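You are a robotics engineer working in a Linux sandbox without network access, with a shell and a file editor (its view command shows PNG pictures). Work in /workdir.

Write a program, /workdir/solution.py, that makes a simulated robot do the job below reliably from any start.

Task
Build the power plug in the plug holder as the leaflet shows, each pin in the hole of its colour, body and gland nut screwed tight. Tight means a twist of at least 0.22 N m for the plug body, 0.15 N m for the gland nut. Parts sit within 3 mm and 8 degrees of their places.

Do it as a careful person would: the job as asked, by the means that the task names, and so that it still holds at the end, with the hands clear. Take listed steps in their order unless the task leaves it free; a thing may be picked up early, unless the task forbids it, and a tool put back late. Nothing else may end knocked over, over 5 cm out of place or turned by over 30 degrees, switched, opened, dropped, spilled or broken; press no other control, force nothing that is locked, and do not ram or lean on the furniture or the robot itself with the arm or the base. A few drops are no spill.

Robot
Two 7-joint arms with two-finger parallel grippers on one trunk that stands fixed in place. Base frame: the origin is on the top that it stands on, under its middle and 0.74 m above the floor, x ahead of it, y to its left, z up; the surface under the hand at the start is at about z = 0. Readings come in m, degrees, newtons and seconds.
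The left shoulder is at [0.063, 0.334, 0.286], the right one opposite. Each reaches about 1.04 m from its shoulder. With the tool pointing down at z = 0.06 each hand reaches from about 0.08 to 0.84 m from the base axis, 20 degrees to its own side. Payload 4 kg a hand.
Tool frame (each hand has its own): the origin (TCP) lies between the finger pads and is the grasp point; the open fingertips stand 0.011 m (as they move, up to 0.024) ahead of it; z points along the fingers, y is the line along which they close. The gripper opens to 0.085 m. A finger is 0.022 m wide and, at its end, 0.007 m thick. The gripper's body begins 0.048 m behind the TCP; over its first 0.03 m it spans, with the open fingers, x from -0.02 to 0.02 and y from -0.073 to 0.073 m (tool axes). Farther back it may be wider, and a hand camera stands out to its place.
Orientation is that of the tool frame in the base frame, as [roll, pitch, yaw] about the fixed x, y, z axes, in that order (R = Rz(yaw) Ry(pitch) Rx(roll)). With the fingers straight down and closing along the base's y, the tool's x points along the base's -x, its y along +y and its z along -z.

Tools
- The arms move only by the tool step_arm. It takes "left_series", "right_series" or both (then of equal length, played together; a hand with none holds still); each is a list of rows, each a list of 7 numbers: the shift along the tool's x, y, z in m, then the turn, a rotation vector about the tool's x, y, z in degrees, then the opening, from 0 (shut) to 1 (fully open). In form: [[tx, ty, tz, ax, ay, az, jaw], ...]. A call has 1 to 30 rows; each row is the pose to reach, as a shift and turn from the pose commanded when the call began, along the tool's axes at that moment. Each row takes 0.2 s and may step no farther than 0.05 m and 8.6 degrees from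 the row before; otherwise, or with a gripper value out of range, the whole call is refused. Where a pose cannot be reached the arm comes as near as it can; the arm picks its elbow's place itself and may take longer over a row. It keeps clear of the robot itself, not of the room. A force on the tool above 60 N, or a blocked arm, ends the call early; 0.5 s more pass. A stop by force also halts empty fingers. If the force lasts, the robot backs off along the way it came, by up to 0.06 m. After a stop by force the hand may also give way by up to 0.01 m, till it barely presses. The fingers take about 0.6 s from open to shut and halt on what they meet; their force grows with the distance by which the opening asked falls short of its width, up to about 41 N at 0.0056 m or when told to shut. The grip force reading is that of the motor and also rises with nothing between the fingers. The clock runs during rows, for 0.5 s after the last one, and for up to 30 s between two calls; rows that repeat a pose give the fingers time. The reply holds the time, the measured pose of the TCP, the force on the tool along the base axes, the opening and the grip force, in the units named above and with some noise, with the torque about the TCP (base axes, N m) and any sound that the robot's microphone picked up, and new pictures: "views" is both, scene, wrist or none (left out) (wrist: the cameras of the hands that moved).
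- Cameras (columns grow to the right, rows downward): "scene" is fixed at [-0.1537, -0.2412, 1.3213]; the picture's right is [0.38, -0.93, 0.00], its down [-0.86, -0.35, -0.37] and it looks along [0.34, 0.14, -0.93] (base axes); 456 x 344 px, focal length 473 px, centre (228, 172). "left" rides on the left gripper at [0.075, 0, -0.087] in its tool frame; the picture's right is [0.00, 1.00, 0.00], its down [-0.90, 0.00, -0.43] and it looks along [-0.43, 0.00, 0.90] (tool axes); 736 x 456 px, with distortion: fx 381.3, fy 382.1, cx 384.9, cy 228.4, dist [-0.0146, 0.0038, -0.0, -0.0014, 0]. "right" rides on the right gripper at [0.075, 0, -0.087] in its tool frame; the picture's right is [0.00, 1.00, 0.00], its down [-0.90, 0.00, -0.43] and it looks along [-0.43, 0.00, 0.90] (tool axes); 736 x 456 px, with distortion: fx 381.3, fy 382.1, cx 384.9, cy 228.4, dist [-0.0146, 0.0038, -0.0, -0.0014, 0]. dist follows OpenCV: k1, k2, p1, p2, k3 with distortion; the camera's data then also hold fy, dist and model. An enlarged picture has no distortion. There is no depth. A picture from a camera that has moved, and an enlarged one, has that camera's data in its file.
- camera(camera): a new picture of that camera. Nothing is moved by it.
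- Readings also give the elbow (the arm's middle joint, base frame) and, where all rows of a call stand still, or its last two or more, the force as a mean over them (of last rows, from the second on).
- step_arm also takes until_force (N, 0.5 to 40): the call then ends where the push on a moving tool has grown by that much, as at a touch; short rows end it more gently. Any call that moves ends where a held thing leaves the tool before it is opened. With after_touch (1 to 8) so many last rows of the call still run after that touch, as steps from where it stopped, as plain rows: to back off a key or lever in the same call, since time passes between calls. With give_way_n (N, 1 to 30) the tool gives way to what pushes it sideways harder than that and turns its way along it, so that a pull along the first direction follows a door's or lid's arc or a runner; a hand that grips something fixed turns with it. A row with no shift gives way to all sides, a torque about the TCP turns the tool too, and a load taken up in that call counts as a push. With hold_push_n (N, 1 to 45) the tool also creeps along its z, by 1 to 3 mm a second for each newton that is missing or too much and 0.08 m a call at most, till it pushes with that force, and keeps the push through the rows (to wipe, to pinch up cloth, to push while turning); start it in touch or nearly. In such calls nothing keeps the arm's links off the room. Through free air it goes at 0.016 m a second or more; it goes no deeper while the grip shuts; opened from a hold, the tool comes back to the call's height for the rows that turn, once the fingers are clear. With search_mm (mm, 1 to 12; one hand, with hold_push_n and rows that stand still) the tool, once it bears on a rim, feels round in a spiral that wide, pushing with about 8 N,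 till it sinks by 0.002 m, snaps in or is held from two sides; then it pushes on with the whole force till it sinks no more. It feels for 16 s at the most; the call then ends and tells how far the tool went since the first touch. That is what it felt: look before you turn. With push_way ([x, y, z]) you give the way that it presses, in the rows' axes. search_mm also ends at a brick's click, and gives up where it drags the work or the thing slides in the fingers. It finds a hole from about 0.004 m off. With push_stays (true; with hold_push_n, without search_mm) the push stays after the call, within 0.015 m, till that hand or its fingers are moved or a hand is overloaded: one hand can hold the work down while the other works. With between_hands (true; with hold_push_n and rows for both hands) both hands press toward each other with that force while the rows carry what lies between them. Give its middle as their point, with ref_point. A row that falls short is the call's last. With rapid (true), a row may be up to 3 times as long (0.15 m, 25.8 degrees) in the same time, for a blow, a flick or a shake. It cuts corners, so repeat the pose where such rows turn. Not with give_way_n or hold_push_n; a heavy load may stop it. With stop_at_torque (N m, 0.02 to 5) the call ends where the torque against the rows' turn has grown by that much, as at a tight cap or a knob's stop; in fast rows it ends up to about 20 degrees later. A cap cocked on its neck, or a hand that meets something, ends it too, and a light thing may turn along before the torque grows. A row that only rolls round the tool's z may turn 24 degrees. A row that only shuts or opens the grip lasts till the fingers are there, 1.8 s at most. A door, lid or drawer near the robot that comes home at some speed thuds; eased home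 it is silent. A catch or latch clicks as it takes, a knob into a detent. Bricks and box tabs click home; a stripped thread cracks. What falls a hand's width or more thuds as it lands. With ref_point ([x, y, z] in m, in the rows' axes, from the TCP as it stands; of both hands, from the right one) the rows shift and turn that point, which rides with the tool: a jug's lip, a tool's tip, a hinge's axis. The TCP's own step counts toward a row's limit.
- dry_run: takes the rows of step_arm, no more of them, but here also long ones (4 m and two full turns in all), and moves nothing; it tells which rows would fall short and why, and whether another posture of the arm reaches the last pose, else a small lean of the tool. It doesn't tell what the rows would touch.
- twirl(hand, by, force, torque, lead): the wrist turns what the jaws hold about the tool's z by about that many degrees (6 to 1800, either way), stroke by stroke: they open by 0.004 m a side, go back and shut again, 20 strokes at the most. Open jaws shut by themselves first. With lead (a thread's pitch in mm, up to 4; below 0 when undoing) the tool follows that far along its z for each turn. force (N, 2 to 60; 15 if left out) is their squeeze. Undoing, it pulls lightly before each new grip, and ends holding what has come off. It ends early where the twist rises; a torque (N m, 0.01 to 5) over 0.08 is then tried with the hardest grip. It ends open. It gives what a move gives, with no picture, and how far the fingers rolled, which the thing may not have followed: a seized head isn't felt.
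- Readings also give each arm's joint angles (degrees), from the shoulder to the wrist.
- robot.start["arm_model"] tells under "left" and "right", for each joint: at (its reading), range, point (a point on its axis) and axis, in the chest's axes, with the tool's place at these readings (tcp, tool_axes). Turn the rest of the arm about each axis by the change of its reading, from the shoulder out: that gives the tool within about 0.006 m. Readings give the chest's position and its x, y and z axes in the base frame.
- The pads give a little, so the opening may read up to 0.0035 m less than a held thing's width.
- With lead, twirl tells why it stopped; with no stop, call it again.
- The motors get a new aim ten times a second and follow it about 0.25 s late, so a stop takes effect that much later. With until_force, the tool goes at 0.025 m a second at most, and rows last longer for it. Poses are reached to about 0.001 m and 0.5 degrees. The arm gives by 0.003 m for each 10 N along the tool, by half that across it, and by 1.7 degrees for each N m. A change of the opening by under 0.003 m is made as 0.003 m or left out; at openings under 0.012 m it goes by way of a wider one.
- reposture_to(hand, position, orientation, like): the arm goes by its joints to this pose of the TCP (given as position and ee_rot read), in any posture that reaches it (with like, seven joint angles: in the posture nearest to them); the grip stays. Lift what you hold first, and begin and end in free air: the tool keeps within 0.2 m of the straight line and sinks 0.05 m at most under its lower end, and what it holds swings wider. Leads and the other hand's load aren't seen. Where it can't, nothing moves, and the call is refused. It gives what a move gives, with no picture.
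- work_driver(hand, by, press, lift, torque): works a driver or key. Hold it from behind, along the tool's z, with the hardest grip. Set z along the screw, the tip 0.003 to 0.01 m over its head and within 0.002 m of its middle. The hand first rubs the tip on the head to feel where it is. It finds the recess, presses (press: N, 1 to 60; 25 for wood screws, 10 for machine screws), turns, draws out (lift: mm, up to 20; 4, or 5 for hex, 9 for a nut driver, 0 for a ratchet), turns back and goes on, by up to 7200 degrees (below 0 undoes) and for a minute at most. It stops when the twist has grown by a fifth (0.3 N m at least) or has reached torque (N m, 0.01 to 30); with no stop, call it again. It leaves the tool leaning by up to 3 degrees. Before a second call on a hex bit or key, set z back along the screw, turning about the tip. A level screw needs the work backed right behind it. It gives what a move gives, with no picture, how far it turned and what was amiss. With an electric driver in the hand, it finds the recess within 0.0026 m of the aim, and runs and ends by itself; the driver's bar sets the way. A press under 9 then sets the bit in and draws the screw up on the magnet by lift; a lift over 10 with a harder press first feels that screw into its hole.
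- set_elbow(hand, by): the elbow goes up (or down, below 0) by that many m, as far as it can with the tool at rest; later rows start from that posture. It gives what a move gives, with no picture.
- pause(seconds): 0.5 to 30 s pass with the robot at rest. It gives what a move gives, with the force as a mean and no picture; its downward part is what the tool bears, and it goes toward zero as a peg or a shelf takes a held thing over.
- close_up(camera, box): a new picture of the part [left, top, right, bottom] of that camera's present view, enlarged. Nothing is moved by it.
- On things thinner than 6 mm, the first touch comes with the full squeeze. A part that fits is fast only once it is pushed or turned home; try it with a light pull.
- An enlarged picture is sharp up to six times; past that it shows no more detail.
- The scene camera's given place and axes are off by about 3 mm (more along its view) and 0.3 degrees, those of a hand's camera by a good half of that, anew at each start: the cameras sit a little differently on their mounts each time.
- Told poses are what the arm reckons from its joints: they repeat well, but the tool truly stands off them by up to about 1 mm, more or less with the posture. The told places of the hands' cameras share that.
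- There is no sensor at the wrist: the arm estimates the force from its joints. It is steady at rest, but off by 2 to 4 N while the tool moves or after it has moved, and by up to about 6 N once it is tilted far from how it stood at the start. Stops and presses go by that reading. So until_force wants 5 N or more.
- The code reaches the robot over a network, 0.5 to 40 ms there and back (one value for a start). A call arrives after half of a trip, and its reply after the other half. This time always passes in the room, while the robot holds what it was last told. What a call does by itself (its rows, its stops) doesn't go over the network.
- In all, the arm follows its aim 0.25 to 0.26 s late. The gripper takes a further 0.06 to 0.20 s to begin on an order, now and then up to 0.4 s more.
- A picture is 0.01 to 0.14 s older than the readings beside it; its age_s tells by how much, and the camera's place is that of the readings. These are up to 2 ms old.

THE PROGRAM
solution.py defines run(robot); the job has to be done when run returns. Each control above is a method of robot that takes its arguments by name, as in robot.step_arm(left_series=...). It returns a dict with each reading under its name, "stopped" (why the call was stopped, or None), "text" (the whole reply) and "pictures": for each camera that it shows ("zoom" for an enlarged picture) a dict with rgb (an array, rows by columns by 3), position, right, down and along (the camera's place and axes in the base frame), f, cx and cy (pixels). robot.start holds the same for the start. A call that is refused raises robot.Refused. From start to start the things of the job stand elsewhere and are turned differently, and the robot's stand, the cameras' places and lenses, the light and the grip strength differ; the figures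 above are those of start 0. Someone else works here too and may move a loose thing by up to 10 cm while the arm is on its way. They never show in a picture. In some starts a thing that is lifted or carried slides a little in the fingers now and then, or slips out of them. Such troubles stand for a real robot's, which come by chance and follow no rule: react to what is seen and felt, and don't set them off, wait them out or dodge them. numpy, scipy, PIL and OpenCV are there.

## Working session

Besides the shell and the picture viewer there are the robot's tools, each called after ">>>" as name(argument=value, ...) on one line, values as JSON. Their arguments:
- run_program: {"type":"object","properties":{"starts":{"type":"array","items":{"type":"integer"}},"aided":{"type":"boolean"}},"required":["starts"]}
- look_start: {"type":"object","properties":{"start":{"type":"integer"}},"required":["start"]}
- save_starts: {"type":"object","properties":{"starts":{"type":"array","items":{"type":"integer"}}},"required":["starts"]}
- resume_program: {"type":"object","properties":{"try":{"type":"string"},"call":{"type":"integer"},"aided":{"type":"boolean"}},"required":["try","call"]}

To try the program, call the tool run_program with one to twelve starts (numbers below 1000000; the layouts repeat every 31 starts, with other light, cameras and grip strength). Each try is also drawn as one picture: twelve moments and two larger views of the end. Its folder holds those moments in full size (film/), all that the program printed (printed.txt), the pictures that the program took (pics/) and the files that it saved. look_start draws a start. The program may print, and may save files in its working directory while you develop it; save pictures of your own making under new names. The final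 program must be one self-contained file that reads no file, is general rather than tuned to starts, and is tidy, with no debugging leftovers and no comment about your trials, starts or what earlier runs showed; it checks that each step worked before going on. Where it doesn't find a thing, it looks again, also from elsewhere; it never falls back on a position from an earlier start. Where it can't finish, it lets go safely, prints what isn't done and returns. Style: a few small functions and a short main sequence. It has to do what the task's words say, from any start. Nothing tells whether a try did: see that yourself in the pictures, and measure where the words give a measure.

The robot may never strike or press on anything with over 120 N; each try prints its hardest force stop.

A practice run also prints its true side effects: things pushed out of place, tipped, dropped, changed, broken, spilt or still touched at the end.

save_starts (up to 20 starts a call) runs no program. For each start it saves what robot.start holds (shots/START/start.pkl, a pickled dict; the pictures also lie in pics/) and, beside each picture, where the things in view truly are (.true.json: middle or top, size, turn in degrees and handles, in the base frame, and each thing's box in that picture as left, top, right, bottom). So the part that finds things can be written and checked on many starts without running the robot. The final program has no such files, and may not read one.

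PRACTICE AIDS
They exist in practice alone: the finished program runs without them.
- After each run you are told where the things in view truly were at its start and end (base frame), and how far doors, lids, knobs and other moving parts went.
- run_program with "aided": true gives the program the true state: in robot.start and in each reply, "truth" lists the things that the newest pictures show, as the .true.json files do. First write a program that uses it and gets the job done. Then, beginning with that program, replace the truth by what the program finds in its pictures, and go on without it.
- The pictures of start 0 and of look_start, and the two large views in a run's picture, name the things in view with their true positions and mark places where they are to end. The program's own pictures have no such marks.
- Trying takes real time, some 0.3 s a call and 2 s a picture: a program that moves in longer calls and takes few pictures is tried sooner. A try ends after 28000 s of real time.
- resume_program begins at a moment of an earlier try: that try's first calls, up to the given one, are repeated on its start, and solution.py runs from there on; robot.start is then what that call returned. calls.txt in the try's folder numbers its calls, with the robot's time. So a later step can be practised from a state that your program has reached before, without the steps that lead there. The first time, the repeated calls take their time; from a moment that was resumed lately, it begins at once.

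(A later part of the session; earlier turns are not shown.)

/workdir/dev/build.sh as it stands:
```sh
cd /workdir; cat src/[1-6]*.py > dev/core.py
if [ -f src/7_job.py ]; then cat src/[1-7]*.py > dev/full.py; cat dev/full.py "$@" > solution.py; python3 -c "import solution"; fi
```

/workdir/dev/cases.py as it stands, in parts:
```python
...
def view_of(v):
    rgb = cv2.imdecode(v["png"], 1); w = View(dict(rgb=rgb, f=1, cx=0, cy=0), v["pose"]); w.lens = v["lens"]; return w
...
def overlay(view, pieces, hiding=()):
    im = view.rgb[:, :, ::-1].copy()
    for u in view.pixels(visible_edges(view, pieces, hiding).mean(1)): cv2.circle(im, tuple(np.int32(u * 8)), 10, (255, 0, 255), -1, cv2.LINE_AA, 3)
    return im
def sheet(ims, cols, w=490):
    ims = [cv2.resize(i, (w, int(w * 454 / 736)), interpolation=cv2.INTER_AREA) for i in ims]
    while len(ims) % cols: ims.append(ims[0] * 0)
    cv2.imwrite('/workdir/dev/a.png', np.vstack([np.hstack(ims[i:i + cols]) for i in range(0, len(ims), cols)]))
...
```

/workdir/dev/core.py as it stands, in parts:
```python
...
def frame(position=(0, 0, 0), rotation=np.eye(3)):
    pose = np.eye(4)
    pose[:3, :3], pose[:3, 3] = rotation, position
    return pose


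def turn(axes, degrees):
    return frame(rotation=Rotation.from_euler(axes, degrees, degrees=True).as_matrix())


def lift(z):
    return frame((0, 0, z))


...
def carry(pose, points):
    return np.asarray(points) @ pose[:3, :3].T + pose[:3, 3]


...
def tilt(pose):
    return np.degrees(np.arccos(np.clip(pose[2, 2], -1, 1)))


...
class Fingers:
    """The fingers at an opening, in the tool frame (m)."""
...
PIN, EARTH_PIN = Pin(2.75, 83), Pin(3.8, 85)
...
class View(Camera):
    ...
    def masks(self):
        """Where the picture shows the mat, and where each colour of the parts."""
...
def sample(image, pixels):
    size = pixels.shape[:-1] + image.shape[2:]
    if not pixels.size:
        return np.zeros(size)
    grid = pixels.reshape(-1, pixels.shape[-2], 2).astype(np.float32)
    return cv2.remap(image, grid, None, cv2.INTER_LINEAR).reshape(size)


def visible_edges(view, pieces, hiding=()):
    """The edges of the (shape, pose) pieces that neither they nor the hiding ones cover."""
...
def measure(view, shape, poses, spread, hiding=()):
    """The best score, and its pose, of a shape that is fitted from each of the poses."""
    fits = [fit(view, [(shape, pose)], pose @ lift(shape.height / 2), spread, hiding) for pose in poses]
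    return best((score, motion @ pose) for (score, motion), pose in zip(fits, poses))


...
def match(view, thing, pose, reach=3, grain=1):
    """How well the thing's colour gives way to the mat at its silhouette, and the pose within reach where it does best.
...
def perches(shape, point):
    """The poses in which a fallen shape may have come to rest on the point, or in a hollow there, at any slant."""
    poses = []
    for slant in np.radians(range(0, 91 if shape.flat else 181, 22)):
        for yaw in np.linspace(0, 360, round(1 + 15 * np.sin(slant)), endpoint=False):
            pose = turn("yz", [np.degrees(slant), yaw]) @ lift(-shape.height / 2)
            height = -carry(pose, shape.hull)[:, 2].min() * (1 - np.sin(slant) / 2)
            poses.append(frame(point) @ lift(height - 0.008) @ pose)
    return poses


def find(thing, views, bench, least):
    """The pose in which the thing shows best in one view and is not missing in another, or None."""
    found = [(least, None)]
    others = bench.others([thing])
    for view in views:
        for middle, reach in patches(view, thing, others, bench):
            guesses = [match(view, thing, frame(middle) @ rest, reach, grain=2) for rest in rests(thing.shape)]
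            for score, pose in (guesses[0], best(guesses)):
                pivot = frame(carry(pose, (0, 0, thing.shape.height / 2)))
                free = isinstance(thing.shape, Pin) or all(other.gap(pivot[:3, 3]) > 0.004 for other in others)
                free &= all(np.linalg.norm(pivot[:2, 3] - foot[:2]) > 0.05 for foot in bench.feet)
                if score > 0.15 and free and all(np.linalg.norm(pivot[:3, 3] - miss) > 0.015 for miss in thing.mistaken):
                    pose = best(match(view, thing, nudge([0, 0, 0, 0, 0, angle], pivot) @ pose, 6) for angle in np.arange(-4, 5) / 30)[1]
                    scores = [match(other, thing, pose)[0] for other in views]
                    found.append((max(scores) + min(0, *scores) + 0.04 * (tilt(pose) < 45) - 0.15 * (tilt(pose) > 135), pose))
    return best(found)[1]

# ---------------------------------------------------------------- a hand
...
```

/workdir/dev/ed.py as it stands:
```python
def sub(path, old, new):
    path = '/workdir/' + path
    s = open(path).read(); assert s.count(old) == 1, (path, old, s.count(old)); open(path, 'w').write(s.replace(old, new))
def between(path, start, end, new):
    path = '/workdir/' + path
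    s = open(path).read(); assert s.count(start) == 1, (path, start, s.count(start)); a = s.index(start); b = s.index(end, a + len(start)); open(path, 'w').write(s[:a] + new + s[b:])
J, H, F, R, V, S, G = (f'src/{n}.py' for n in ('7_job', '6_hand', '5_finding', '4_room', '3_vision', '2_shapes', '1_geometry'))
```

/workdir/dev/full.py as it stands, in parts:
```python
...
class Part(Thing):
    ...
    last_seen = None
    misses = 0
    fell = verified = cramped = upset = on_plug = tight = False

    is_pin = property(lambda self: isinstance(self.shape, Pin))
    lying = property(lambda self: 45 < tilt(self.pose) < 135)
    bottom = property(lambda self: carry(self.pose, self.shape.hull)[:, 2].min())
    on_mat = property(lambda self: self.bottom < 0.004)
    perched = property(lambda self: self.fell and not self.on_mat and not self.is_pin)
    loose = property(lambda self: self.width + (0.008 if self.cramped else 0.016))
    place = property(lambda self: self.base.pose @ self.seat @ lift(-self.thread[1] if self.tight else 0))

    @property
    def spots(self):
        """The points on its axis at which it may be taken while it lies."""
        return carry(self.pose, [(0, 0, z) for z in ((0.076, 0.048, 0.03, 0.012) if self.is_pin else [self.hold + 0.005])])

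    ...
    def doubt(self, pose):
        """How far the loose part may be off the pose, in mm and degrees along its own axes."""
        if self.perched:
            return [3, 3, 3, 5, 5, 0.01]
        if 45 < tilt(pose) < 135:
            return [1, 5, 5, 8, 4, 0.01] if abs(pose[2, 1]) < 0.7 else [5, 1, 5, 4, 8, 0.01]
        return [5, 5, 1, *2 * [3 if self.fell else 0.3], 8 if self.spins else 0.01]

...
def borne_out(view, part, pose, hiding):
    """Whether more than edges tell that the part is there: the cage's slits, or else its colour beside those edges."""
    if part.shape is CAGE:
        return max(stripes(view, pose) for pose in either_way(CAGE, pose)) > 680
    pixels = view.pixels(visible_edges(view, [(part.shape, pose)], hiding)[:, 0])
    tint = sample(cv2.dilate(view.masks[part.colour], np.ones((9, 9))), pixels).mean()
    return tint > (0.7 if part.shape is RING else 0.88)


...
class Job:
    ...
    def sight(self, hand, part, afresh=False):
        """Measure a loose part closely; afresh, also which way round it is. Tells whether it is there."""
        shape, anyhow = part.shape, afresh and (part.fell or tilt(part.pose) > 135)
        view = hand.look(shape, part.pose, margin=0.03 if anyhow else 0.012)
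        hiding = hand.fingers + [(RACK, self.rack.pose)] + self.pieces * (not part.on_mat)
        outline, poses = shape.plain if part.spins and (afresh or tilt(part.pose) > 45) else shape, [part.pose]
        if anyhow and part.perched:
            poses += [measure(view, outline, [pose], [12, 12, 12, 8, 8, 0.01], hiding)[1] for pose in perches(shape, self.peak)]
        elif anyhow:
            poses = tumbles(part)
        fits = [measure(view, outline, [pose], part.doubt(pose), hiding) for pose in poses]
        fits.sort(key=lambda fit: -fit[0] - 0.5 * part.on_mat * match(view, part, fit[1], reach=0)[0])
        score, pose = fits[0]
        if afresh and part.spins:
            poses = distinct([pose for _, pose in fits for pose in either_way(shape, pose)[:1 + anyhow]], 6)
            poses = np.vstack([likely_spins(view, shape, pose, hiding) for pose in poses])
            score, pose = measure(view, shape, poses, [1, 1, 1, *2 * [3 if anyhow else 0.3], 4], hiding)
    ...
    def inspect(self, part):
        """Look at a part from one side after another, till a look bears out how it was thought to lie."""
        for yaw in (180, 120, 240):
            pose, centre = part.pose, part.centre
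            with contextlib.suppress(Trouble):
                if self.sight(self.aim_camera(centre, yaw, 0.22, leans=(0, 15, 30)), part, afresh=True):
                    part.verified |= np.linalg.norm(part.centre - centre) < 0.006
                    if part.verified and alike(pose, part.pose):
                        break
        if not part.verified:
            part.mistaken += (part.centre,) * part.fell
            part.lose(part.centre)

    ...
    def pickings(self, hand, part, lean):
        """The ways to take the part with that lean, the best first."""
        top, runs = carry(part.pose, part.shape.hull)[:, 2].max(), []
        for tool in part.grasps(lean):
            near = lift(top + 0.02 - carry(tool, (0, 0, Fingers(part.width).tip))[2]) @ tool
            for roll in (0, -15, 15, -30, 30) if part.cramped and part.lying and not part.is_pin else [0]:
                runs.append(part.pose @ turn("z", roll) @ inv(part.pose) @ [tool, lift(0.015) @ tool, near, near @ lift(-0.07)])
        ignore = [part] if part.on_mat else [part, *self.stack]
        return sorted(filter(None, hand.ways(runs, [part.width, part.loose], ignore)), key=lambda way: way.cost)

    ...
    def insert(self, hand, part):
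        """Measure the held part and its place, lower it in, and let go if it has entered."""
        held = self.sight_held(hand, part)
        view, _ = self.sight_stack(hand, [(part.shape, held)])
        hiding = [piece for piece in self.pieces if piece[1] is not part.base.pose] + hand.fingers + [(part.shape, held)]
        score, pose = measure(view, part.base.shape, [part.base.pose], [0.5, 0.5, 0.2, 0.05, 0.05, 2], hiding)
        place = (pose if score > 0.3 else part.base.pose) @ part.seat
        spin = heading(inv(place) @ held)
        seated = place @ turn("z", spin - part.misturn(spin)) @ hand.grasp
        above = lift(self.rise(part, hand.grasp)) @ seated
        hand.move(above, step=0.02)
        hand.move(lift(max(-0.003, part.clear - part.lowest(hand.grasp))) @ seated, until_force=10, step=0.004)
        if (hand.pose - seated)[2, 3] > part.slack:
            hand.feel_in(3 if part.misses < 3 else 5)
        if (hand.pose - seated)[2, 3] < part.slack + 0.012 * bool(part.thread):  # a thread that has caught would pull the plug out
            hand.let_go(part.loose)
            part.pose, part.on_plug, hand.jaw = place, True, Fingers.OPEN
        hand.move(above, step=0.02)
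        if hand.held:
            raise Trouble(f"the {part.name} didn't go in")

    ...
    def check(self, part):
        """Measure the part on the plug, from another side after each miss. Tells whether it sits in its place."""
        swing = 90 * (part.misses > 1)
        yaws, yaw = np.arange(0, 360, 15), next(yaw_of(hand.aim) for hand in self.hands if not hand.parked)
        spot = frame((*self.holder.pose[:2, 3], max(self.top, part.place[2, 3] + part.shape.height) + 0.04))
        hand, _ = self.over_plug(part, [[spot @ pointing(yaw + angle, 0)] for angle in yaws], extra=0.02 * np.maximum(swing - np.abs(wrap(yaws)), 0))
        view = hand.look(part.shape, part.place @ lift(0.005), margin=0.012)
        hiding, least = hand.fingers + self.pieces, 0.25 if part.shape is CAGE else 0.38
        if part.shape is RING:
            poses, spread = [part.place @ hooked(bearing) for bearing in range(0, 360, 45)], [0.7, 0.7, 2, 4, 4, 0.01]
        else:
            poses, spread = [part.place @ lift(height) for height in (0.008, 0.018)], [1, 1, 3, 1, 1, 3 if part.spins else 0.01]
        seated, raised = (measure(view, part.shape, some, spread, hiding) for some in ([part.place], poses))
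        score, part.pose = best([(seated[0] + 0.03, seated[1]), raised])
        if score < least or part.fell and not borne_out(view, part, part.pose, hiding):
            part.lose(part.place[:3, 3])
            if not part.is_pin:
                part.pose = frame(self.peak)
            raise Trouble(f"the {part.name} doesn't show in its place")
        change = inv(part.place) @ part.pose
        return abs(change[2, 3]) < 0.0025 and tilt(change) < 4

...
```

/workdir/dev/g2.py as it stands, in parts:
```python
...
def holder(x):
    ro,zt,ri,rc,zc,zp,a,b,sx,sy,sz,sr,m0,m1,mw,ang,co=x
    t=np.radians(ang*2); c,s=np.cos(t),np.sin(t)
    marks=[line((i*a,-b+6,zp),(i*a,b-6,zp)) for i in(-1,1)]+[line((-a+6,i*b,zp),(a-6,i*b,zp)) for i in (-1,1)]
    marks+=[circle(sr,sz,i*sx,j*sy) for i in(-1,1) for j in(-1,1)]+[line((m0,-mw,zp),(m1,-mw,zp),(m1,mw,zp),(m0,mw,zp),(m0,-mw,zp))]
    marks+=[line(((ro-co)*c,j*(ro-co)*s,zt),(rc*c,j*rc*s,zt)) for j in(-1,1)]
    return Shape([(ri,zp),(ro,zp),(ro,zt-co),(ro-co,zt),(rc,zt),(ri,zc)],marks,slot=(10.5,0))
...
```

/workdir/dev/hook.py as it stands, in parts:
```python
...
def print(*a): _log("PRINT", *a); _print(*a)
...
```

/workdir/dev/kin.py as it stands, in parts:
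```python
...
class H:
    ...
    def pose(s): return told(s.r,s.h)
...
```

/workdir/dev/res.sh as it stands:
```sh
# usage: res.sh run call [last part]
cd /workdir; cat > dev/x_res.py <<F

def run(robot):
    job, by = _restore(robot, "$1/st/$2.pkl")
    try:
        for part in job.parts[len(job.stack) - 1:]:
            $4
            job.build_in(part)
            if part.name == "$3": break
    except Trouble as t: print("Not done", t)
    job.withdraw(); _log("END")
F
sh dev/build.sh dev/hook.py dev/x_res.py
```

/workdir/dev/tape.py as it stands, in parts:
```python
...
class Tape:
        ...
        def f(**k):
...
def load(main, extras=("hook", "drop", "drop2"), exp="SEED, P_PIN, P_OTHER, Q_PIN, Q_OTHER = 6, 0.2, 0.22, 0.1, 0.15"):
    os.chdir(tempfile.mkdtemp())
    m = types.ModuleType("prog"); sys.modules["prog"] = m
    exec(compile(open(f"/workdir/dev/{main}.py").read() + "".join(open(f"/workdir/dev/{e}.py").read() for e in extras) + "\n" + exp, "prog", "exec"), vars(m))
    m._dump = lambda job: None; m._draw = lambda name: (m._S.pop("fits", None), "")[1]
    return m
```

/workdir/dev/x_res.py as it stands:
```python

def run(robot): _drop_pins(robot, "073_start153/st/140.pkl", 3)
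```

View /workdir/dev/a.png

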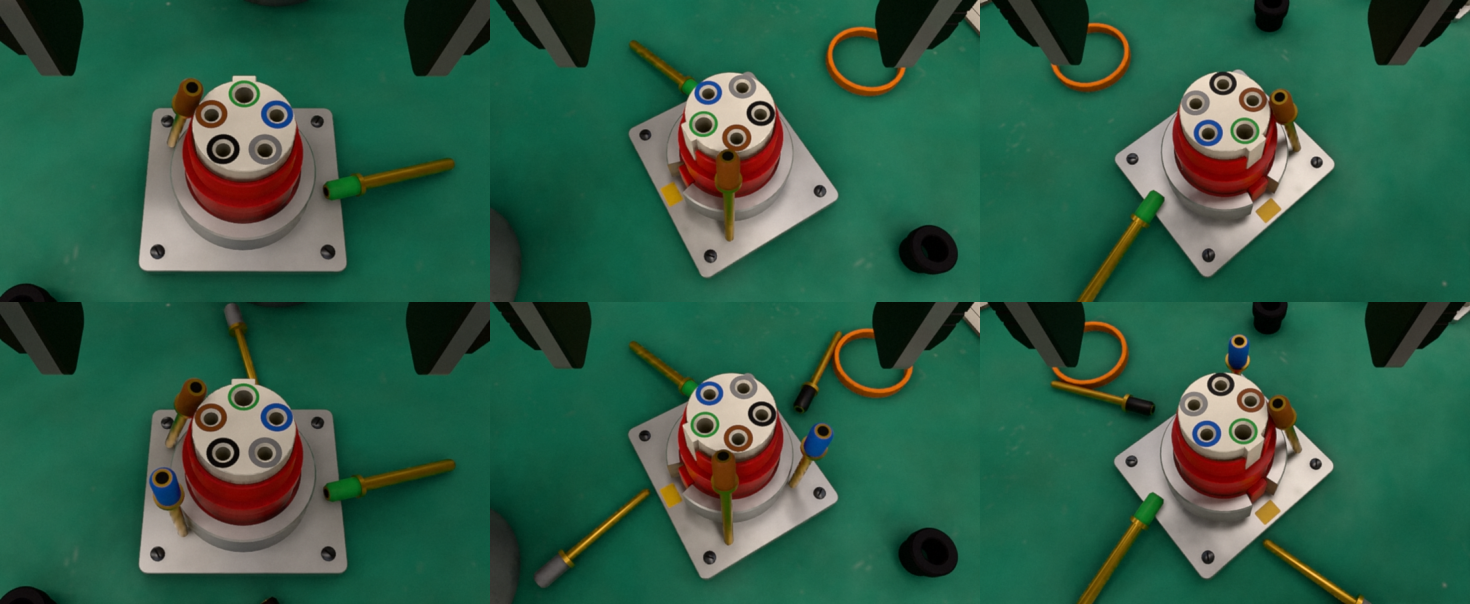

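```bash
cd /workdir; cp -r src dev/src_v7; cd dev; python3 - <<'E'
from ed import *
# 1: let go of a pin only where its hole is
sub(J, '''        if (hand.pose - seated)[2, 3] < part.slack + 0.012 * bool(part.thread):  # a thread that has caught would pull the plug out
''', '''        *aside, raised = (hand.pose - seated)[:3, 3]
        slack = part.slack + 0.012 * bool(part.thread)  # a thread that has caught would pull the plug out
        if raised < slack and not (part.is_pin and np.hypot(*aside) > 0.0045):
''')
# 2: brass
sub(F, '''def find(thing, views, bench, least):''', '''def brassy(view, pose):
    """Whether a pin at the pose would have brass along much of its shaft."""
    shaft = carry(pose, np.linspace((0, 0, 0.004), (0, 0, 0.06), 20))
    return sample(cv2.dilate(view.masks["yellow"], np.ones((3, 3))), view.pixels(shaft)).mean() > 0.4


def find(thing, views, bench, least):''')
sub(F, '''                    scores = [match(other, thing, pose)[0] for other in views]
                    found.append((max(scores) + min(0, *scores) + 0.04 * (tilt(pose) < 45) - 0.15 * (tilt(pose) > 135), pose))
''', '''                    scores = [match(other, thing, pose)[0] for other in views]
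                    if not isinstance(thing.shape, Pin) or brassy(view, pose):
                        found.append((max(scores) + min(0, *scores) + 0.04 * (tilt(pose) < 45) - 0.15 * (tilt(pose) > 135), pose))
''')
# 3: standing pins
sub(F, '''    """The poses in which a fallen shape may have come to rest on the point, or in a hollow there, at any slant."""
    poses = []
''', '''    """The poses in which a fallen shape may have come to rest on the plug's peak at any slant, or a pin against its side."""
    if isinstance(shape, Pin):
        foot = frame(point * [1, 1, 0])
        return [foot @ turn("z", bearing) @ frame((0.041, 0, 0.01)) @ turn("y", -8) for bearing in range(0, 360, 15)]
    poses = []
''')
sub(J, "self.fell and not self.on_mat and not self.is_pin)", "self.fell and not self.on_mat)")
sub(J, '''    pixels = view.pixels(visible_edges(view, [(part.shape, pose)], hiding)[:, 0])
    tint''', '''    if part.is_pin:
        return part.on_plug or brassy(view, pose)
    pixels = view.pixels(visible_edges(view, [(part.shape, pose)], hiding)[:, 0])
    tint''')
sub(J, "the cage's slits, or else its colour beside those edges", "the cage's slits, a pin's brass, or else its colour")
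sub(J, '''            if not part.is_pin:
                part.pose = frame(self.peak)
''', '''            part.pose = self.holder.pose @ lift(0.01) if part.is_pin else frame(self.peak)
''')
sub(J, "margin=0.03 if anyhow else 0.012)", "margin=0.012 if not anyhow else 0.055 if part.is_pin and part.perched else 0.03)")
sub(J, "        ignore = [part] if part.on_mat else [part, *self.stack]\n", "        ignore = [part] + self.stack * int(np.linalg.norm((part.centre - self.peak)[:2]) < 0.03)\n")
E
cd ..; sh dev/build.sh dev/hook.py
cat > dev/t36.py <<'E'
from cases import *
import time
ims=[]
job=Job(tape.Tape("076_start170")); by={t.name:t for t in job.bench.things}
job.rack.pose=frame((1,1,0))
for run in ("078_start152","077_start163","079_start153"):
    for c in pickle.load(open(f'/workdir/runs/{run}/pins.pkl','rb')):
        t=c["truth"]; part=by[c["part"]]
        for n,p in c["stack"]: by[n].pose=p
        job.stack=[by[n] for n,_ in c["stack"]]
        for v in c["views"]:
            view=view_of(v)
            class H: pass
            h=H(); h.fingers=[(Fingers(0.085),v["tool"])]; h.look=lambda *a,**k:view
            part.pose=job.holder.pose@lift(0.01); part.fell=True
            t0=time.time(); r=job.sight(h,part,True)
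            print(run,c["part"],r,(part.centre*1000).round(),round(tilt(part.pose)),"true",np.array(t["centre"])*1000,t["tilt"],round(time.time()-t0,1))
            if r: ims.append(overlay(view,[(part.shape,part.pose)],job.pieces)[::-1,::-1])
sheet(ims,3)
E
cd dev; python3 t36.py
```

```text
078_start152 green pin False [191. -25.  52.] 1 true [186.  62.  10.] 81 2.2
078_start152 green pin False [191. -25.  52.] 1 true [186.  62.  10.] 81 2.5
078_start152 green pin False [191. -25.  52.] 1 true [186.  62.  10.] 81 2.2
078_start152 brown pin True [170. -57.  45.] 11 true [170. -58.  50.] 16 2.7
078_start152 brown pin False [191. -25.  51.] 1 true [170. -58.  50.] 16 2.3
078_start152 brown pin False [191. -25.  51.] 1 true [170. -58.  50.] 16 2.3
078_start152 black pin False [191. -25.  51.] 1 true [289.   9.   5.] 86 2.6
078_start152 black pin True [171. -57.  50.] 16 true [289.   9.   5.] 86 2.1
078_start152 black pin False [191. -25.  51.] 1 true [289.   9.   5.] 86 2.6
078_start152 grey pin False [191. -25.  51.] 1 true [ 96. -23.   5.] 86 2.5
078_start152 grey pin True [171. -57.  49.] 16 true [ 96. -23.   5.] 86 2.1
078_start152 grey pin False [191. -25.  51.] 1 true [ 96. -23.   5.] 86 2.3
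078_start152 blue pin True [215. -59.  43.] 1 true [215. -56.  51.] 5 3.1
078_start152 blue pin True [169. -57.  50.] 18 true [215. -56.  51.] 5 2.1
078_start152 blue pin False [191. -25.  51.] 1 true [215. -56.  51.] 5 2.5
077_start163 green pin False [239. 125.  52.] 1 true [136. 124.   6.] 87 2.5
077_start163 green pin False [239. 125.  52.] 1 true [136. 124.   6.] 87 2.4
077_start163 green pin False [239. 125.  52.] 1 true [136. 124.   6.] 87 2.1
077_start163 brown pin False [239. 125.  51.] 1 true [235. -28.   5.] 86 2.5
077_start163 brown pin False [239. 125.  51.] 1 true [235. -28.   5.] 86 2.1
077_start163 brown pin False [239. 125.  51.] 1 true [235. -28.   5.] 86 2.2
077_start163 black pin False [239. 125.  51.] 1 true [234. 222.   5.] 86 2.3
077_start163 black pin False [239. 125.  51.] 1 true [234. 222.   5.] 86 2.1
077_start163 black pin False [239. 125.  51.] 1 true [234. 222.   5.] 86 2.1
077_start163 grey pin False [239. 125.  51.] 1 true [214. -46.  12.] 100 2.6
077_start163 grey pin False [239. 125.  51.] 1 true [214. -46.  12.] 100 2.2
077_start163 grey pin False [239. 125.  51.] 1 true [214. -46.  12.] 100 2.0
077_start163 blue pin False [239. 125.  51.] 1 true [371. 158.   5.] 86 2.2
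077_start163 blue pin False [239. 125.  51.] 1 true [371. 158.   5.] 86 2.1
077_start163 blue pin False [239. 125.  51.] 1 true [371. 158.   5.] 86 2.3
079_start153 green pin False [140. 226.  53.] 0 true [241. 246.   6.] 87 2.1
079_start153 green pin False [140. 226.  53.] 0 true [241. 246.   6.] 87 2.2
079_start153 green pin False [140. 226.  53.] 0 true [241. 246.   6.] 87 2.1
079_start153 brown pin False [140. 226.  52.] 0 true [212. 343.   5.] 87 2.1
079_start153 brown pin False [140. 226.  52.] 0 true [212. 343.   5.] 87 2.2
079_start153 brown pin False [140. 226.  52.] 0 true [212. 343.   5.] 87 2.2
079_start153 black pin False [140. 226.  52.] 0 true [55. 68.  5.] 87 2.2
079_start153 black pin False [140. 226.  52.] 0 true [55. 68.  5.] 87 2.2
079_start153 black pin False [140. 226.  52.] 0 true [55. 68.  5.] 87 2.1
079_start153 grey pin False [140. 226.  52.] 0 true [ 68. 275.   5.] 86 2.2
079_start153 grey pin False [140. 226.  52.] 0 true [ 68. 275.   5.] 86 2.1
079_start153 grey pin False [140. 226.  52.] 0 true [ 68. 275.   5.] 86 2.3
079_start153 blue pin False [140. 226.  52.] 0 true [258.  78.   5.] 86 2.2
079_start153 blue pin False [140. 226.  52.] 0 true [258.  78.   5.] 86 3.0
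079_start153 blue pin False [140. 226.  52.] 0 true [258.  78.   5.] 86 2.5
```

```bash
cd /workdir; grep -h "true \[" runs/076_start167/log.txt | grep pin | tail -4 | cut -c1-260; grep -h "true \[" runs/076_start170/log.txt | grep pin | tail -3 | cut -c1-260;  grep -h "check shell" runs/076_start167/log.txt runs/076_start170/log.txt | cut -c1-300; cat > dev/t37.py <<'E'
from cases import *
import time
ims=[]
job=Job(tape.Tape("076_start170")); by={t.name:t for t in job.bench.things}
job.rack.pose=frame((1,1,0))
for run in ("078_start152",):
    for c in pickle.load(open(f'/workdir/runs/{run}/pins.pkl','rb')):
        t=c["truth"]; part=by[c["part"]]
        if t["centre"][2]<0.03: continue
        for n,p in c["stack"]: by[n].pose=p
        job.stack=[by[n] for n,_ in c["stack"]]
        for v in c["views"]:
            view=view_of(v); hiding=[(Fingers(0.085),v["tool"])]+job.pieces
            for spread in ([12,12,12,8,8,.01],[6,6,1,8,8,.01]):
                poses=[measure(view,PIN,[p],spread,hiding)[1] for p in perches(PIN,job.peak)]
                fits=sorted((measure(view,PIN,[p],[3,3,spread[2]/4,5,5,.01],hiding) for p in poses),key=lambda f:-f[0])
                print(c["part"],spread[2],[(round(float(s),2),len(visible_edges(view,[(PIN,p)],hiding)),bool(brassy(view,p)),(1000*carry(p,(0,0,.0415))).round().tolist()) for s,p in fits[:4]])
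            ims.append(overlay(view,[(part.shape,fits[0][1])],hiding)[::-1,::-1])
sheet(ims,3)
E
cd dev; python3 t37.py
```

```text
1524.7 #687 sight blue pin True o147 [0.81, 0.4, 0.19, 0.11, 0.08, 0.12, 0.11, 0.11, 0.11, 0.08, 0.2, 0.27, 0.4, 0.23, 0.12, 0.09, 0.1, 0.09, 0.09, 0.13, 0.11, 0.16, 0.22, 0.29, 0.81, 0.28, 0.55, 0.29, 0.44, 0.22, 0.52, 0.3, 0.77, 0.35, 0.69, 0.29, 0.78, 0.34]
1531.4 #691 sight blue pin True o148 [0.83] [ 0.8  0.4 -0.5 -0.1 -0.4 -0. ] [ 140.1 -180.3    5.5] yaw -30.1 tilt 87 true [ 141. -181.    5.] yaw 137 tilt 87 [0.1s]
1533.6 #694 sight blue pin True o149 [0.81] [ 0.4 -0.4 -0.3 -0.  -0.  -0. ] [ 139.6 -180.5    5. ] yaw -30.1 tilt 87 true [ 141. -181.    5.] yaw 137 tilt 87 [0.1s]
1566.7 #711 check blue pin True tint 1.00 absent retai 0.34 tint 0.14 o154 [0.8, 0.77, 0.49] [ 0.4 -0.1  0.1 -0.4 -0.5  0. ] [ 0.7 -0.4  0.1 -0.4 -0.5  0. ] true [184. -10.  63.] yaw -29 tilt 0 [1.0s]
1375.9 #657 sight blue pin True o161 [0.8] [ 0.1  0.8 -0.   0.1  0.1 -0. ] [ 229.7 -109.7   47.8] yaw -0.1 tilt 0 true [ 230. -110.   48.] yaw -180 tilt 0 [0.2s]
1378.0 #660 sight blue pin True o162 [0.8] [-0.1 -0.1  0.1  0.1  0.  -0. ] [ 229.6 -109.8   47.9] yaw -0.1 tilt 0 true [ 230. -110.   48.] yaw -180 tilt 0 [0.2s]
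1401.3 #676 check blue pin True tint 1.00 absent retai 0.38 tint 0.15 o167 [0.84, 0.83, 0.51] [-0.1 -0.9  1.1 -0.4  0.2  0. ] [-0.2 -1.1  1.1 -0.4  0.2  0. ] true [236. 240.  63.] yaw -149 tilt 0 [1.0s]
 139.2 #66  check shell True tint 1.00 absent carri 0.26 tint 0.12 o16 [0.48, 0.49, 0.17] [ 0.1 -0.4 -7.8 -0.3 -0.6  0.6] [ 0.4 -0.6  0.2 -0.3 -0.6  0.5] true [188. -25.  42.] yaw -180 tilt 0 [0.6s]
 191.9 #93  check shell True tint 1.00 absent carri 0.23 tint 0.09 o22 [0.57, 0.54, 0.5] [ 0.1 -0.8  0.2 -0.2  0.   0.3] [ 0.1 -0.9  0.2 -0.2  0.   0.3] true [239. 225.  42.] yaw -180 tilt 0 [0.7s]
brown pin 12 [(0.58, 140, True, [170.0, -57.0, 45.0]), (0.56, 139, True, [171.0, -57.0, 47.0]), (0.56, 73, False, [185.0, -3.0, 59.0]), (0.55, 61, False, [172.0, -23.0, 56.0])]
brown pin 1 [(0.6, 50, False, [182.0, -6.0, 49.0]), (0.58, 49, False, [164.0, -20.0, 50.0]), (0.57, 52, False, [183.0, -1.0, 50.0]), (0.56, 52, False, [189.0, -4.0, 49.0])]
brown pin 12 [(0.66, 43, False, [175.0, -10.0, 46.0]), (0.65, 186, True, [171.0, -57.0, 48.0]), (0.64, 186, True, [171.0, -57.0, 49.0]), (0.64, 186, True, [171.0, -57.0, 48.0])]
brown pin 1 [(0.65, 45, False, [200.0, -1.0, 50.0]), (0.64, 186, True, [170.0, -58.0, 51.0]), (0.64, 186, True, [170.0, -58.0, 51.0]), (0.63, 186, True, [170.0, -58.0, 51.0])]
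brown pin 12 [(0.69, 62, False, [205.0, -29.0, 56.0]), (0.59, 144, False, [170.0, -51.0, 52.0]), (0.58, 140, False, [170.0, -52.0, 51.0]), (0.57, 142, False, [171.0, -53.0, 52.0])]
brown pin 1 [(0.68, 49, False, [216.0, -33.0, 50.0]), (0.66, 49, True, [205.0, -48.0, 50.0]), (0.64, 49, False, [216.0, -30.0, 50.0]), (0.6, 49, False, [207.0, -46.0, 50.0])]
blue pin 12 [(0.67, 176, True, [215.0, -59.0, 43.0]), (0.63, 180, True, [215.0, -59.0, 42.0]), (0.59, 180, True, [214.0, -60.0, 38.0]), (0.58, 176, True, [213.0, -60.0, 35.0])]
blue pin 1 [(0.68, 180, True, [218.0, -58.0, 51.0]), (0.68, 176, True, [218.0, -58.0, 52.0]), (0.58, 52, False, [189.0, -5.0, 49.0]), (0.58, 49, False, [165.0, -26.0, 49.0])]
blue pin 12 [(0.64, 182, True, [169.0, -57.0, 50.0]), (0.64, 181, True, [169.0, -57.0, 51.0]), (0.63, 186, True, [169.0, -57.0, 50.0]), (0.63, 185, True, [169.0, -57.0, 50.0])]
blue pin 1 [(0.66, 46, False, [200.0, -1.0, 50.0]), (0.65, 186, True, [169.0, -57.0, 51.0]), (0.64, 181, True, [169.0, -57.0, 51.0]), (0.64, 50, False, [178.0, -3.0, 49.0])]
blue pin 12 [(0.58, 113, False, [219.0, -60.0, 38.0]), (0.58, 112, False, [219.0, -58.0, 39.0]), (0.58, 113, False, [218.0, -60.0, 39.0]), (0.56, 113, False, [219.0, -59.0, 39.0])]
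blue pin 1 [(0.7, 113, False, [214.0, -55.0, 51.0]), (0.67, 50, False, [212.0, -35.0, 49.0]), (0.66, 113, False, [214.0, -55.0, 51.0]), (0.66, 113, False, [215.0, -55.0, 51.0])]
```

View /workdir/dev/a.png

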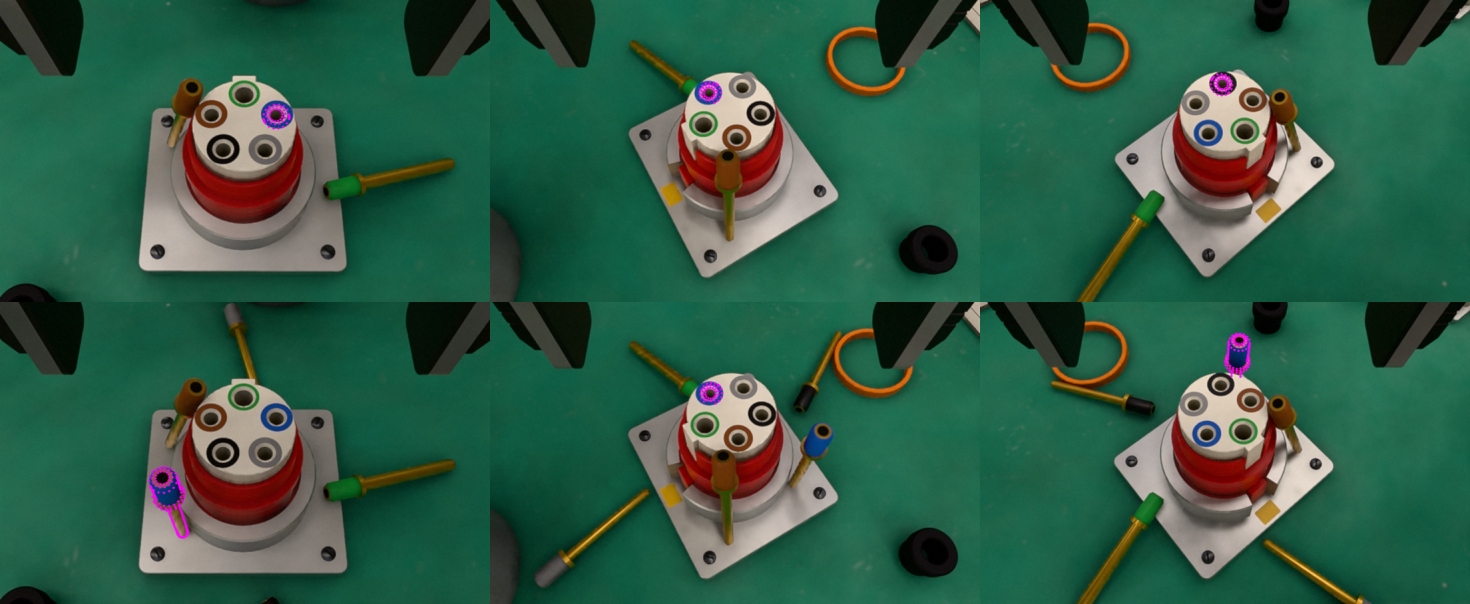

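```bash
cd /workdir; cat > dev/t37.py <<'E'
from cases import *
import time
ims=[]
job=Job(tape.Tape("076_start170")); by={t.name:t for t in job.bench.things}
job.rack.pose=frame((1,1,0))
for run in ("078_start152","077_start163","079_start153"):
    for c in pickle.load(open(f'/workdir/runs/{run}/pins.pkl','rb')):
        t=c["truth"]; part=by[c["part"]]
        for n,p in c["stack"]: by[n].pose=p
        job.stack=[by[n] for n,_ in c["stack"]]
        for v in c["views"]:
            view=view_of(v); hiding=[(Fingers(0.085),v["tool"])]+job.pieces
            for spread in ([6,6,1,8,8,.01],):
                poses=[measure(view,PIN,[p],spread,hiding)[1] for p in perches(PIN,job.peak)]
                fits=sorted((measure(view,PIN,[p],[3,3,1,5,5,.01],hiding) for p in poses),key=lambda f:-f[0])
                fits=[(round(float(s),2),len(visible_edges(view,[(PIN,p)],hiding)),bool(brassy(view,p)),(1000*carry(p,(0,0,.0415))).round().tolist()) for s,p in fits]
                print(run[:3],c["part"],t["centre"][2]>0.03,[f for f in fits if f[1]>100][:2])
E
cd dev; python3 t37.py; cd ..; grep -h "true \[" runs/076_start167/log.txt | grep pin | grep -v "tilt 8\|tilt 0" | tail -4 | sed 's/.*true/true/'; grep -h "true \[" runs/076_start170/log.txt | grep pin | grep -v "tilt 8\|tilt 0" | tail -3 | sed 's/.*true/true/'
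```

```text
078 green pin False []
078 green pin False [(0.28, 108, False, [168.0, -20.0, 49.0]), (0.26, 104, False, [168.0, -20.0, 49.0])]
078 green pin False [(0.41, 104, False, [186.0, -54.0, 51.0]), (0.36, 134, False, [160.0, -22.0, 50.0])]
078 brown pin True [(0.54, 141, True, [172.0, -56.0, 51.0]), (0.53, 136, True, [172.0, -56.0, 51.0])]
078 brown pin True [(0.64, 186, True, [170.0, -58.0, 51.0]), (0.64, 186, True, [170.0, -58.0, 50.0])]
078 brown pin True [(0.56, 143, False, [171.0, -52.0, 50.0]), (0.55, 142, False, [170.0, -52.0, 51.0])]
078 black pin False [(0.55, 134, True, [173.0, -56.0, 50.0]), (0.55, 133, True, [171.0, -56.0, 50.0])]
078 black pin False [(0.65, 186, True, [171.0, -57.0, 51.0]), (0.64, 182, True, [170.0, -58.0, 51.0])]
078 black pin False [(0.54, 135, False, [171.0, -52.0, 51.0]), (0.51, 138, False, [171.0, -52.0, 51.0])]
078 grey pin False [(0.57, 140, True, [173.0, -56.0, 51.0]), (0.57, 140, True, [173.0, -56.0, 50.0])]
078 grey pin False [(0.63, 186, True, [170.0, -57.0, 51.0]), (0.63, 182, True, [170.0, -57.0, 51.0])]
078 grey pin False [(0.52, 140, False, [171.0, -52.0, 51.0]), (0.5, 139, False, [171.0, -52.0, 51.0])]
078 blue pin True [(0.68, 180, True, [218.0, -58.0, 51.0]), (0.68, 176, True, [218.0, -58.0, 51.0])]
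078 blue pin True [(0.64, 186, True, [169.0, -57.0, 51.0]), (0.64, 181, True, [169.0, -57.0, 51.0])]
078 blue pin True [(0.71, 112, False, [215.0, -55.0, 51.0]), (0.67, 113, False, [215.0, -55.0, 50.0])]
077 green pin False [(0.31, 135, False, [263.0, 140.0, 51.0])]
077 green pin False [(0.42, 136, False, [269.0, 118.0, 52.0]), (0.41, 103, False, [258.0, 106.0, 51.0])]
077 green pin False [(0.43, 130, False, [214.0, 123.0, 51.0]), (0.42, 131, False, [214.0, 124.0, 50.0])]
077 brown pin False [(0.37, 104, False, [247.0, 150.0, 50.0]), (0.31, 134, False, [263.0, 141.0, 50.0])]
077 brown pin False [(0.46, 114, False, [265.0, 114.0, 51.0]), (0.41, 111, False, [261.0, 108.0, 51.0])]
077 brown pin False [(0.39, 135, False, [213.0, 126.0, 50.0]), (0.37, 129, False, [213.0, 128.0, 51.0])]
077 black pin False [(0.31, 135, False, [263.0, 141.0, 51.0])]
077 black pin False [(0.45, 110, False, [263.0, 110.0, 51.0]), (0.45, 109, False, [261.0, 109.0, 51.0])]
077 black pin False [(0.41, 133, False, [214.0, 123.0, 51.0]), (0.39, 142, False, [213.0, 126.0, 50.0])]
077 grey pin False [(0.34, 103, False, [246.0, 150.0, 50.0]), (0.31, 135, False, [263.0, 141.0, 51.0])]
077 grey pin False [(0.45, 110, False, [262.0, 110.0, 51.0]), (0.43, 111, False, [262.0, 109.0, 51.0])]
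077 grey pin False [(0.45, 136, False, [213.0, 126.0, 50.0]), (0.41, 136, False, [213.0, 123.0, 51.0])]
077 blue pin False [(0.29, 134, False, [264.0, 139.0, 50.0])]
077 blue pin False [(0.45, 113, False, [261.0, 108.0, 51.0]), (0.44, 113, False, [263.0, 110.0, 51.0])]
077 blue pin False [(0.39, 136, False, [213.0, 125.0, 50.0]), (0.38, 136, False, [214.0, 123.0, 51.0])]
079 green pin False [(0.33, 122, False, [156.0, 250.0, 51.0]), (0.24, 157, False, [163.0, 256.0, 51.0])]
079 green pin False [(0.42, 108, False, [158.0, 205.0, 50.0]), (0.4, 113, False, [157.0, 204.0, 50.0])]
079 green pin False [(0.29, 144, False, [162.0, 205.0, 51.0]), (0.28, 156, False, [149.0, 256.0, 51.0])]
079 brown pin False [(0.34, 123, False, [156.0, 250.0, 51.0]), (0.3, 120, False, [156.0, 250.0, 50.0])]
079 brown pin False [(0.47, 102, False, [118.0, 235.0, 49.0]), (0.43, 105, False, [158.0, 206.0, 50.0])]
079 brown pin False [(0.45, 114, False, [156.0, 204.0, 51.0]), (0.29, 145, False, [162.0, 205.0, 51.0])]
079 black pin False [(0.35, 123, False, [156.0, 250.0, 51.0]), (0.26, 153, False, [162.0, 256.0, 51.0])]
079 black pin False [(0.36, 116, False, [157.0, 204.0, 50.0]), (0.32, 145, False, [110.0, 217.0, 50.0])]
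079 black pin False [(0.51, 103, False, [141.0, 252.0, 50.0]), (0.28, 157, False, [149.0, 256.0, 51.0])]
079 grey pin False [(0.25, 153, False, [157.0, 258.0, 51.0]), (0.24, 156, False, [159.0, 257.0, 51.0])]
079 grey pin False [(0.45, 116, False, [158.0, 204.0, 51.0]), (0.42, 118, False, [158.0, 204.0, 50.0])]
079 grey pin False [(0.5, 102, False, [141.0, 252.0, 50.0]), (0.47, 106, False, [140.0, 252.0, 51.0])]
079 blue pin False [(0.25, 153, False, [158.0, 258.0, 52.0]), (0.22, 156, False, [159.0, 257.0, 51.0])]
079 blue pin False [(0.43, 113, False, [158.0, 205.0, 50.0]), (0.4, 115, False, [158.0, 205.0, 50.0])]
079 blue pin False [(0.51, 102, False, [141.0, 252.0, 50.0]), (0.29, 147, False, [161.0, 204.0, 51.0])]
true [217. -43.  66.] yaw 10 tilt 16  [[1.3, 0.8, -0.4], [-0.2, 0.2, 1.4]] [11.3s]
true [217. -43.  66.] yaw 10 tilt 16 [1.1s]
true [217. -43.  66.] yaw 10 tilt 16 [1.2s]
true [217. -43.  66.] yaw 10 tilt 16
true [203. 226.  51.] yaw -136 tilt 11 [1.4s]
true [203. 226.  51.] yaw -136 tilt 11  [[0.1, -0.5, 0.7], [-0.6, -0.2, 0.6]] [7.7s]
true [203. 226.  51.] yaw -136 tilt 11
```

```bash
cd /workdir/dev; python3 - <<'E'
from ed import *
sub(J, '''            poses += [measure(view, outline, [pose], [12, 12, 12, 8, 8, 0.01], hiding)[1] for pose in perches(shape, self.peak)]
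''', '''            spread = [6, 6, 1, 8, 8, 0.01] if part.is_pin else [12, 12, 12, 8, 8, 0.01]
            perched = [measure(view, outline, [pose], spread, hiding)[1] for pose in perches(shape, self.peak)]
            poses += [pose for pose in perched if not part.is_pin or borne_out(view, part, pose, hiding)]
''')
sub(J, "            return [3, 3, 3, 5, 5, 0.01]", "            return [3, 3, 1 if self.is_pin else 3, 5, 5, 0.01]")
sub(J, '''    if part.is_pin:
        return part.on_plug or brassy(view, pose)
    pixels = view.pixels(visible_edges(view, [(part.shape, pose)], hiding)[:, 0])
''', '''    pixels = view.pixels(visible_edges(view, [(part.shape, pose)], hiding)[:, 0])
    if part.is_pin:
        return part.on_plug or len(pixels) > 100 and brassy(view, pose)
''')
sub(J, "        for yaw in (180, 120, 240):\n            pose, centre", "        for yaw in (180, 120, 240, 60, 300)[:5 if part.is_pin and part.perched else 3]:\n            pose, centre")
E
cd ..; sh dev/build.sh; cd dev; python3 t36.py | grep True; cd ..; grep -n "STATE\|slipped\|PRINT" runs/076_start170/log.txt | sed -n 1,40p | cut -c1-160
```

```text
078_start152 brown pin True [172. -56.  51.] 11 true [170. -58.  50.] 16 1.5
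078_start152 brown pin True [170. -58.  51.] 16 true [170. -58.  50.] 16 1.7
078_start152 black pin True [173. -56.  50.] 11 true [289.   9.   5.] 86 2.0
078_start152 black pin True [171. -57.  51.] 16 true [289.   9.   5.] 86 2.9
078_start152 grey pin True [173. -56.  51.] 11 true [ 96. -23.   5.] 86 1.6
078_start152 grey pin True [170. -57.  51.] 16 true [ 96. -23.   5.] 86 1.6
078_start152 blue pin True [218. -58.  51.] 1 true [215. -56.  51.] 5 1.5
078_start152 blue pin True [169. -57.  51.] 18 true [215. -56.  51.] 5 1.5
9:  83.7 #35  STATE build_in shell
10:  83.7 #35  STATE inspect shell
21: 126.8 #60  PRINT Trying again: the shell slipped out of the fingers.
22: 126.8 #60  STATE find_again shell
25: 131.5 #64  STATE inspect shell
42: 191.9 #93  STATE build_in carrier
43: 191.9 #93  STATE inspect carrier
54: 233.7 #118 PRINT Trying again: the carrier slipped out of the fingers.
55: 233.7 #118 STATE find_again carrier
58: 238.7 #122 STATE inspect carrier
76: 303.6 #155 STATE build_in green pin
89: 333.8 #178 STATE build_in brown pin
96: 351.9 #192 PRINT Trying again: the brown pin slipped out of the fingers.
97: 351.9 #192 STATE inspect brown pin
106: 375.4 #208 PRINT Trying again: the brown pin slipped out of the fingers.
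110: 379.2 #213 PRINT Trying again: the brown pin doesn't show in its place.
111: 379.2 #213 STATE find_again brown pin
119: 424.6 #236 STATE inspect brown pin
126: 454.2 #246 STATE find_again brown pin
134: 497.9 #267 STATE inspect brown pin
141: 525.2 #276 STATE find_again brown pin
150: 590.5 #305 STATE inspect brown pin
157: 628.8 #319 STATE find_again brown pin
168: 719.9 #356 STATE inspect brown pin
175: 753.7 #366 STATE find_again brown pin
184: 812.8 #393 STATE inspect brown pin
191: 838.4 #403 STATE find_again brown pin
199: 887.4 #427 STATE inspect brown pin
206: 908.8 #436 STATE find_again brown pin
217: 974.8 #468 STATE inspect brown pin
224:1015.3 #483 STATE find_again brown pin
237:1121.9 #535 STATE inspect brown pin
248:1160.7 #548 STATE draw brown pin
251:1184.7 #555 STATE find_again brown pin
259:1229.9 #579 STATE inspect brown pin
260:1229.9 #579 STATE find_again brown pin
267:1289.1 #599 STATE build_in black pin
280:1339.6 #630 STATE build_in grey pin
293:1369.9 #653 STATE build_in blue pin
306:1401.3 #676 STATE build_in retainer
```

```bash
cd /workdir; sh dev/res.sh 076_start170 213 "brown pin" pass
```

```text
(no output)
```

>>> resume_program(try="076_start170", call=213, aided=true)

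```text
start 170: the program ran to its end; ended at 1413 s after 423 calls; force stops 0; side effects: none; picture: runs/080_start170/film.png
truly, at the start (base frame, m): plug shell middle [0.131, 0.115, 0.032], turned -93.0 degrees; contact carrier middle [0.197, 0.646, 0.015], turned 46.0 degrees; green contact pin middle [0.23, -0.148, 0.049], turned -90.0 degrees; brown contact pin middle [0.23, -0.034, 0.048], turned -90.0 degrees; black contact pin middle [0.23, -0.186, 0.048], turned -90.0 degrees; grey contact pin middle [0.23, -0.072, 0.048], turned -90.0 degrees; blue contact pin middle [0.23, -0.11, 0.048], turned -90.0 degrees; pin retainer middle [0.363, 0.453, 0.006], turned -9.0 degrees; sealing ring middle [0.36, 0.149, 0.004], turned -170.0 degrees; clamping cage middle [0.189, -0.147, 0.012], turned 16.0 degrees; cable grommet middle [0.397, 0.216, 0.013], turned 98.0 degrees; plug body middle [0.34, 0.35, 0.03], turned 121.0 degrees; gland nut middle [0.264, 0.074, 0.017], turned 86.0 degrees; leaflet middle [0.609, 0.161, 0.133], turned -90.0 degrees; parts carton middle [0.605, -0.24, 0.075], turned -92.0 degrees; parts carton middle [0.605, 0.56, 0.075], turned -87.0 degrees
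truly, at the end (base frame, m): plug shell middle [0.239, 0.225, 0.042], turned -90.0 degrees; contact carrier middle [0.239, 0.225, 0.069], turned -90.0 degrees; green contact pin middle [0.225, 0.225, 0.062], turned -59.0 degrees; brown contact pin middle [0.203, 0.226, 0.051], turned -46.0 degrees; black contact pin middle [0.23, -0.186, 0.048], turned -90.0 degrees; grey contact pin middle [0.23, -0.072, 0.048], turned -90.0 degrees; blue contact pin middle [0.23, -0.11, 0.048], turned -90.0 degrees; pin retainer middle [0.363, 0.453, 0.006], turned -9.0 degrees; sealing ring middle [0.36, 0.149, 0.004], turned -170.0 degrees; clamping cage middle [0.189, -0.147, 0.012], turned 16.0 degrees; cable grommet middle [0.397, 0.216, 0.013], turned 98.0 degrees; plug body middle [0.34, 0.35, 0.03], turned 121.0 degrees; gland nut middle [0.264, 0.074, 0.017], turned 86.0 degrees
Trying again: neither hand has room there.
Not done practice cap
```

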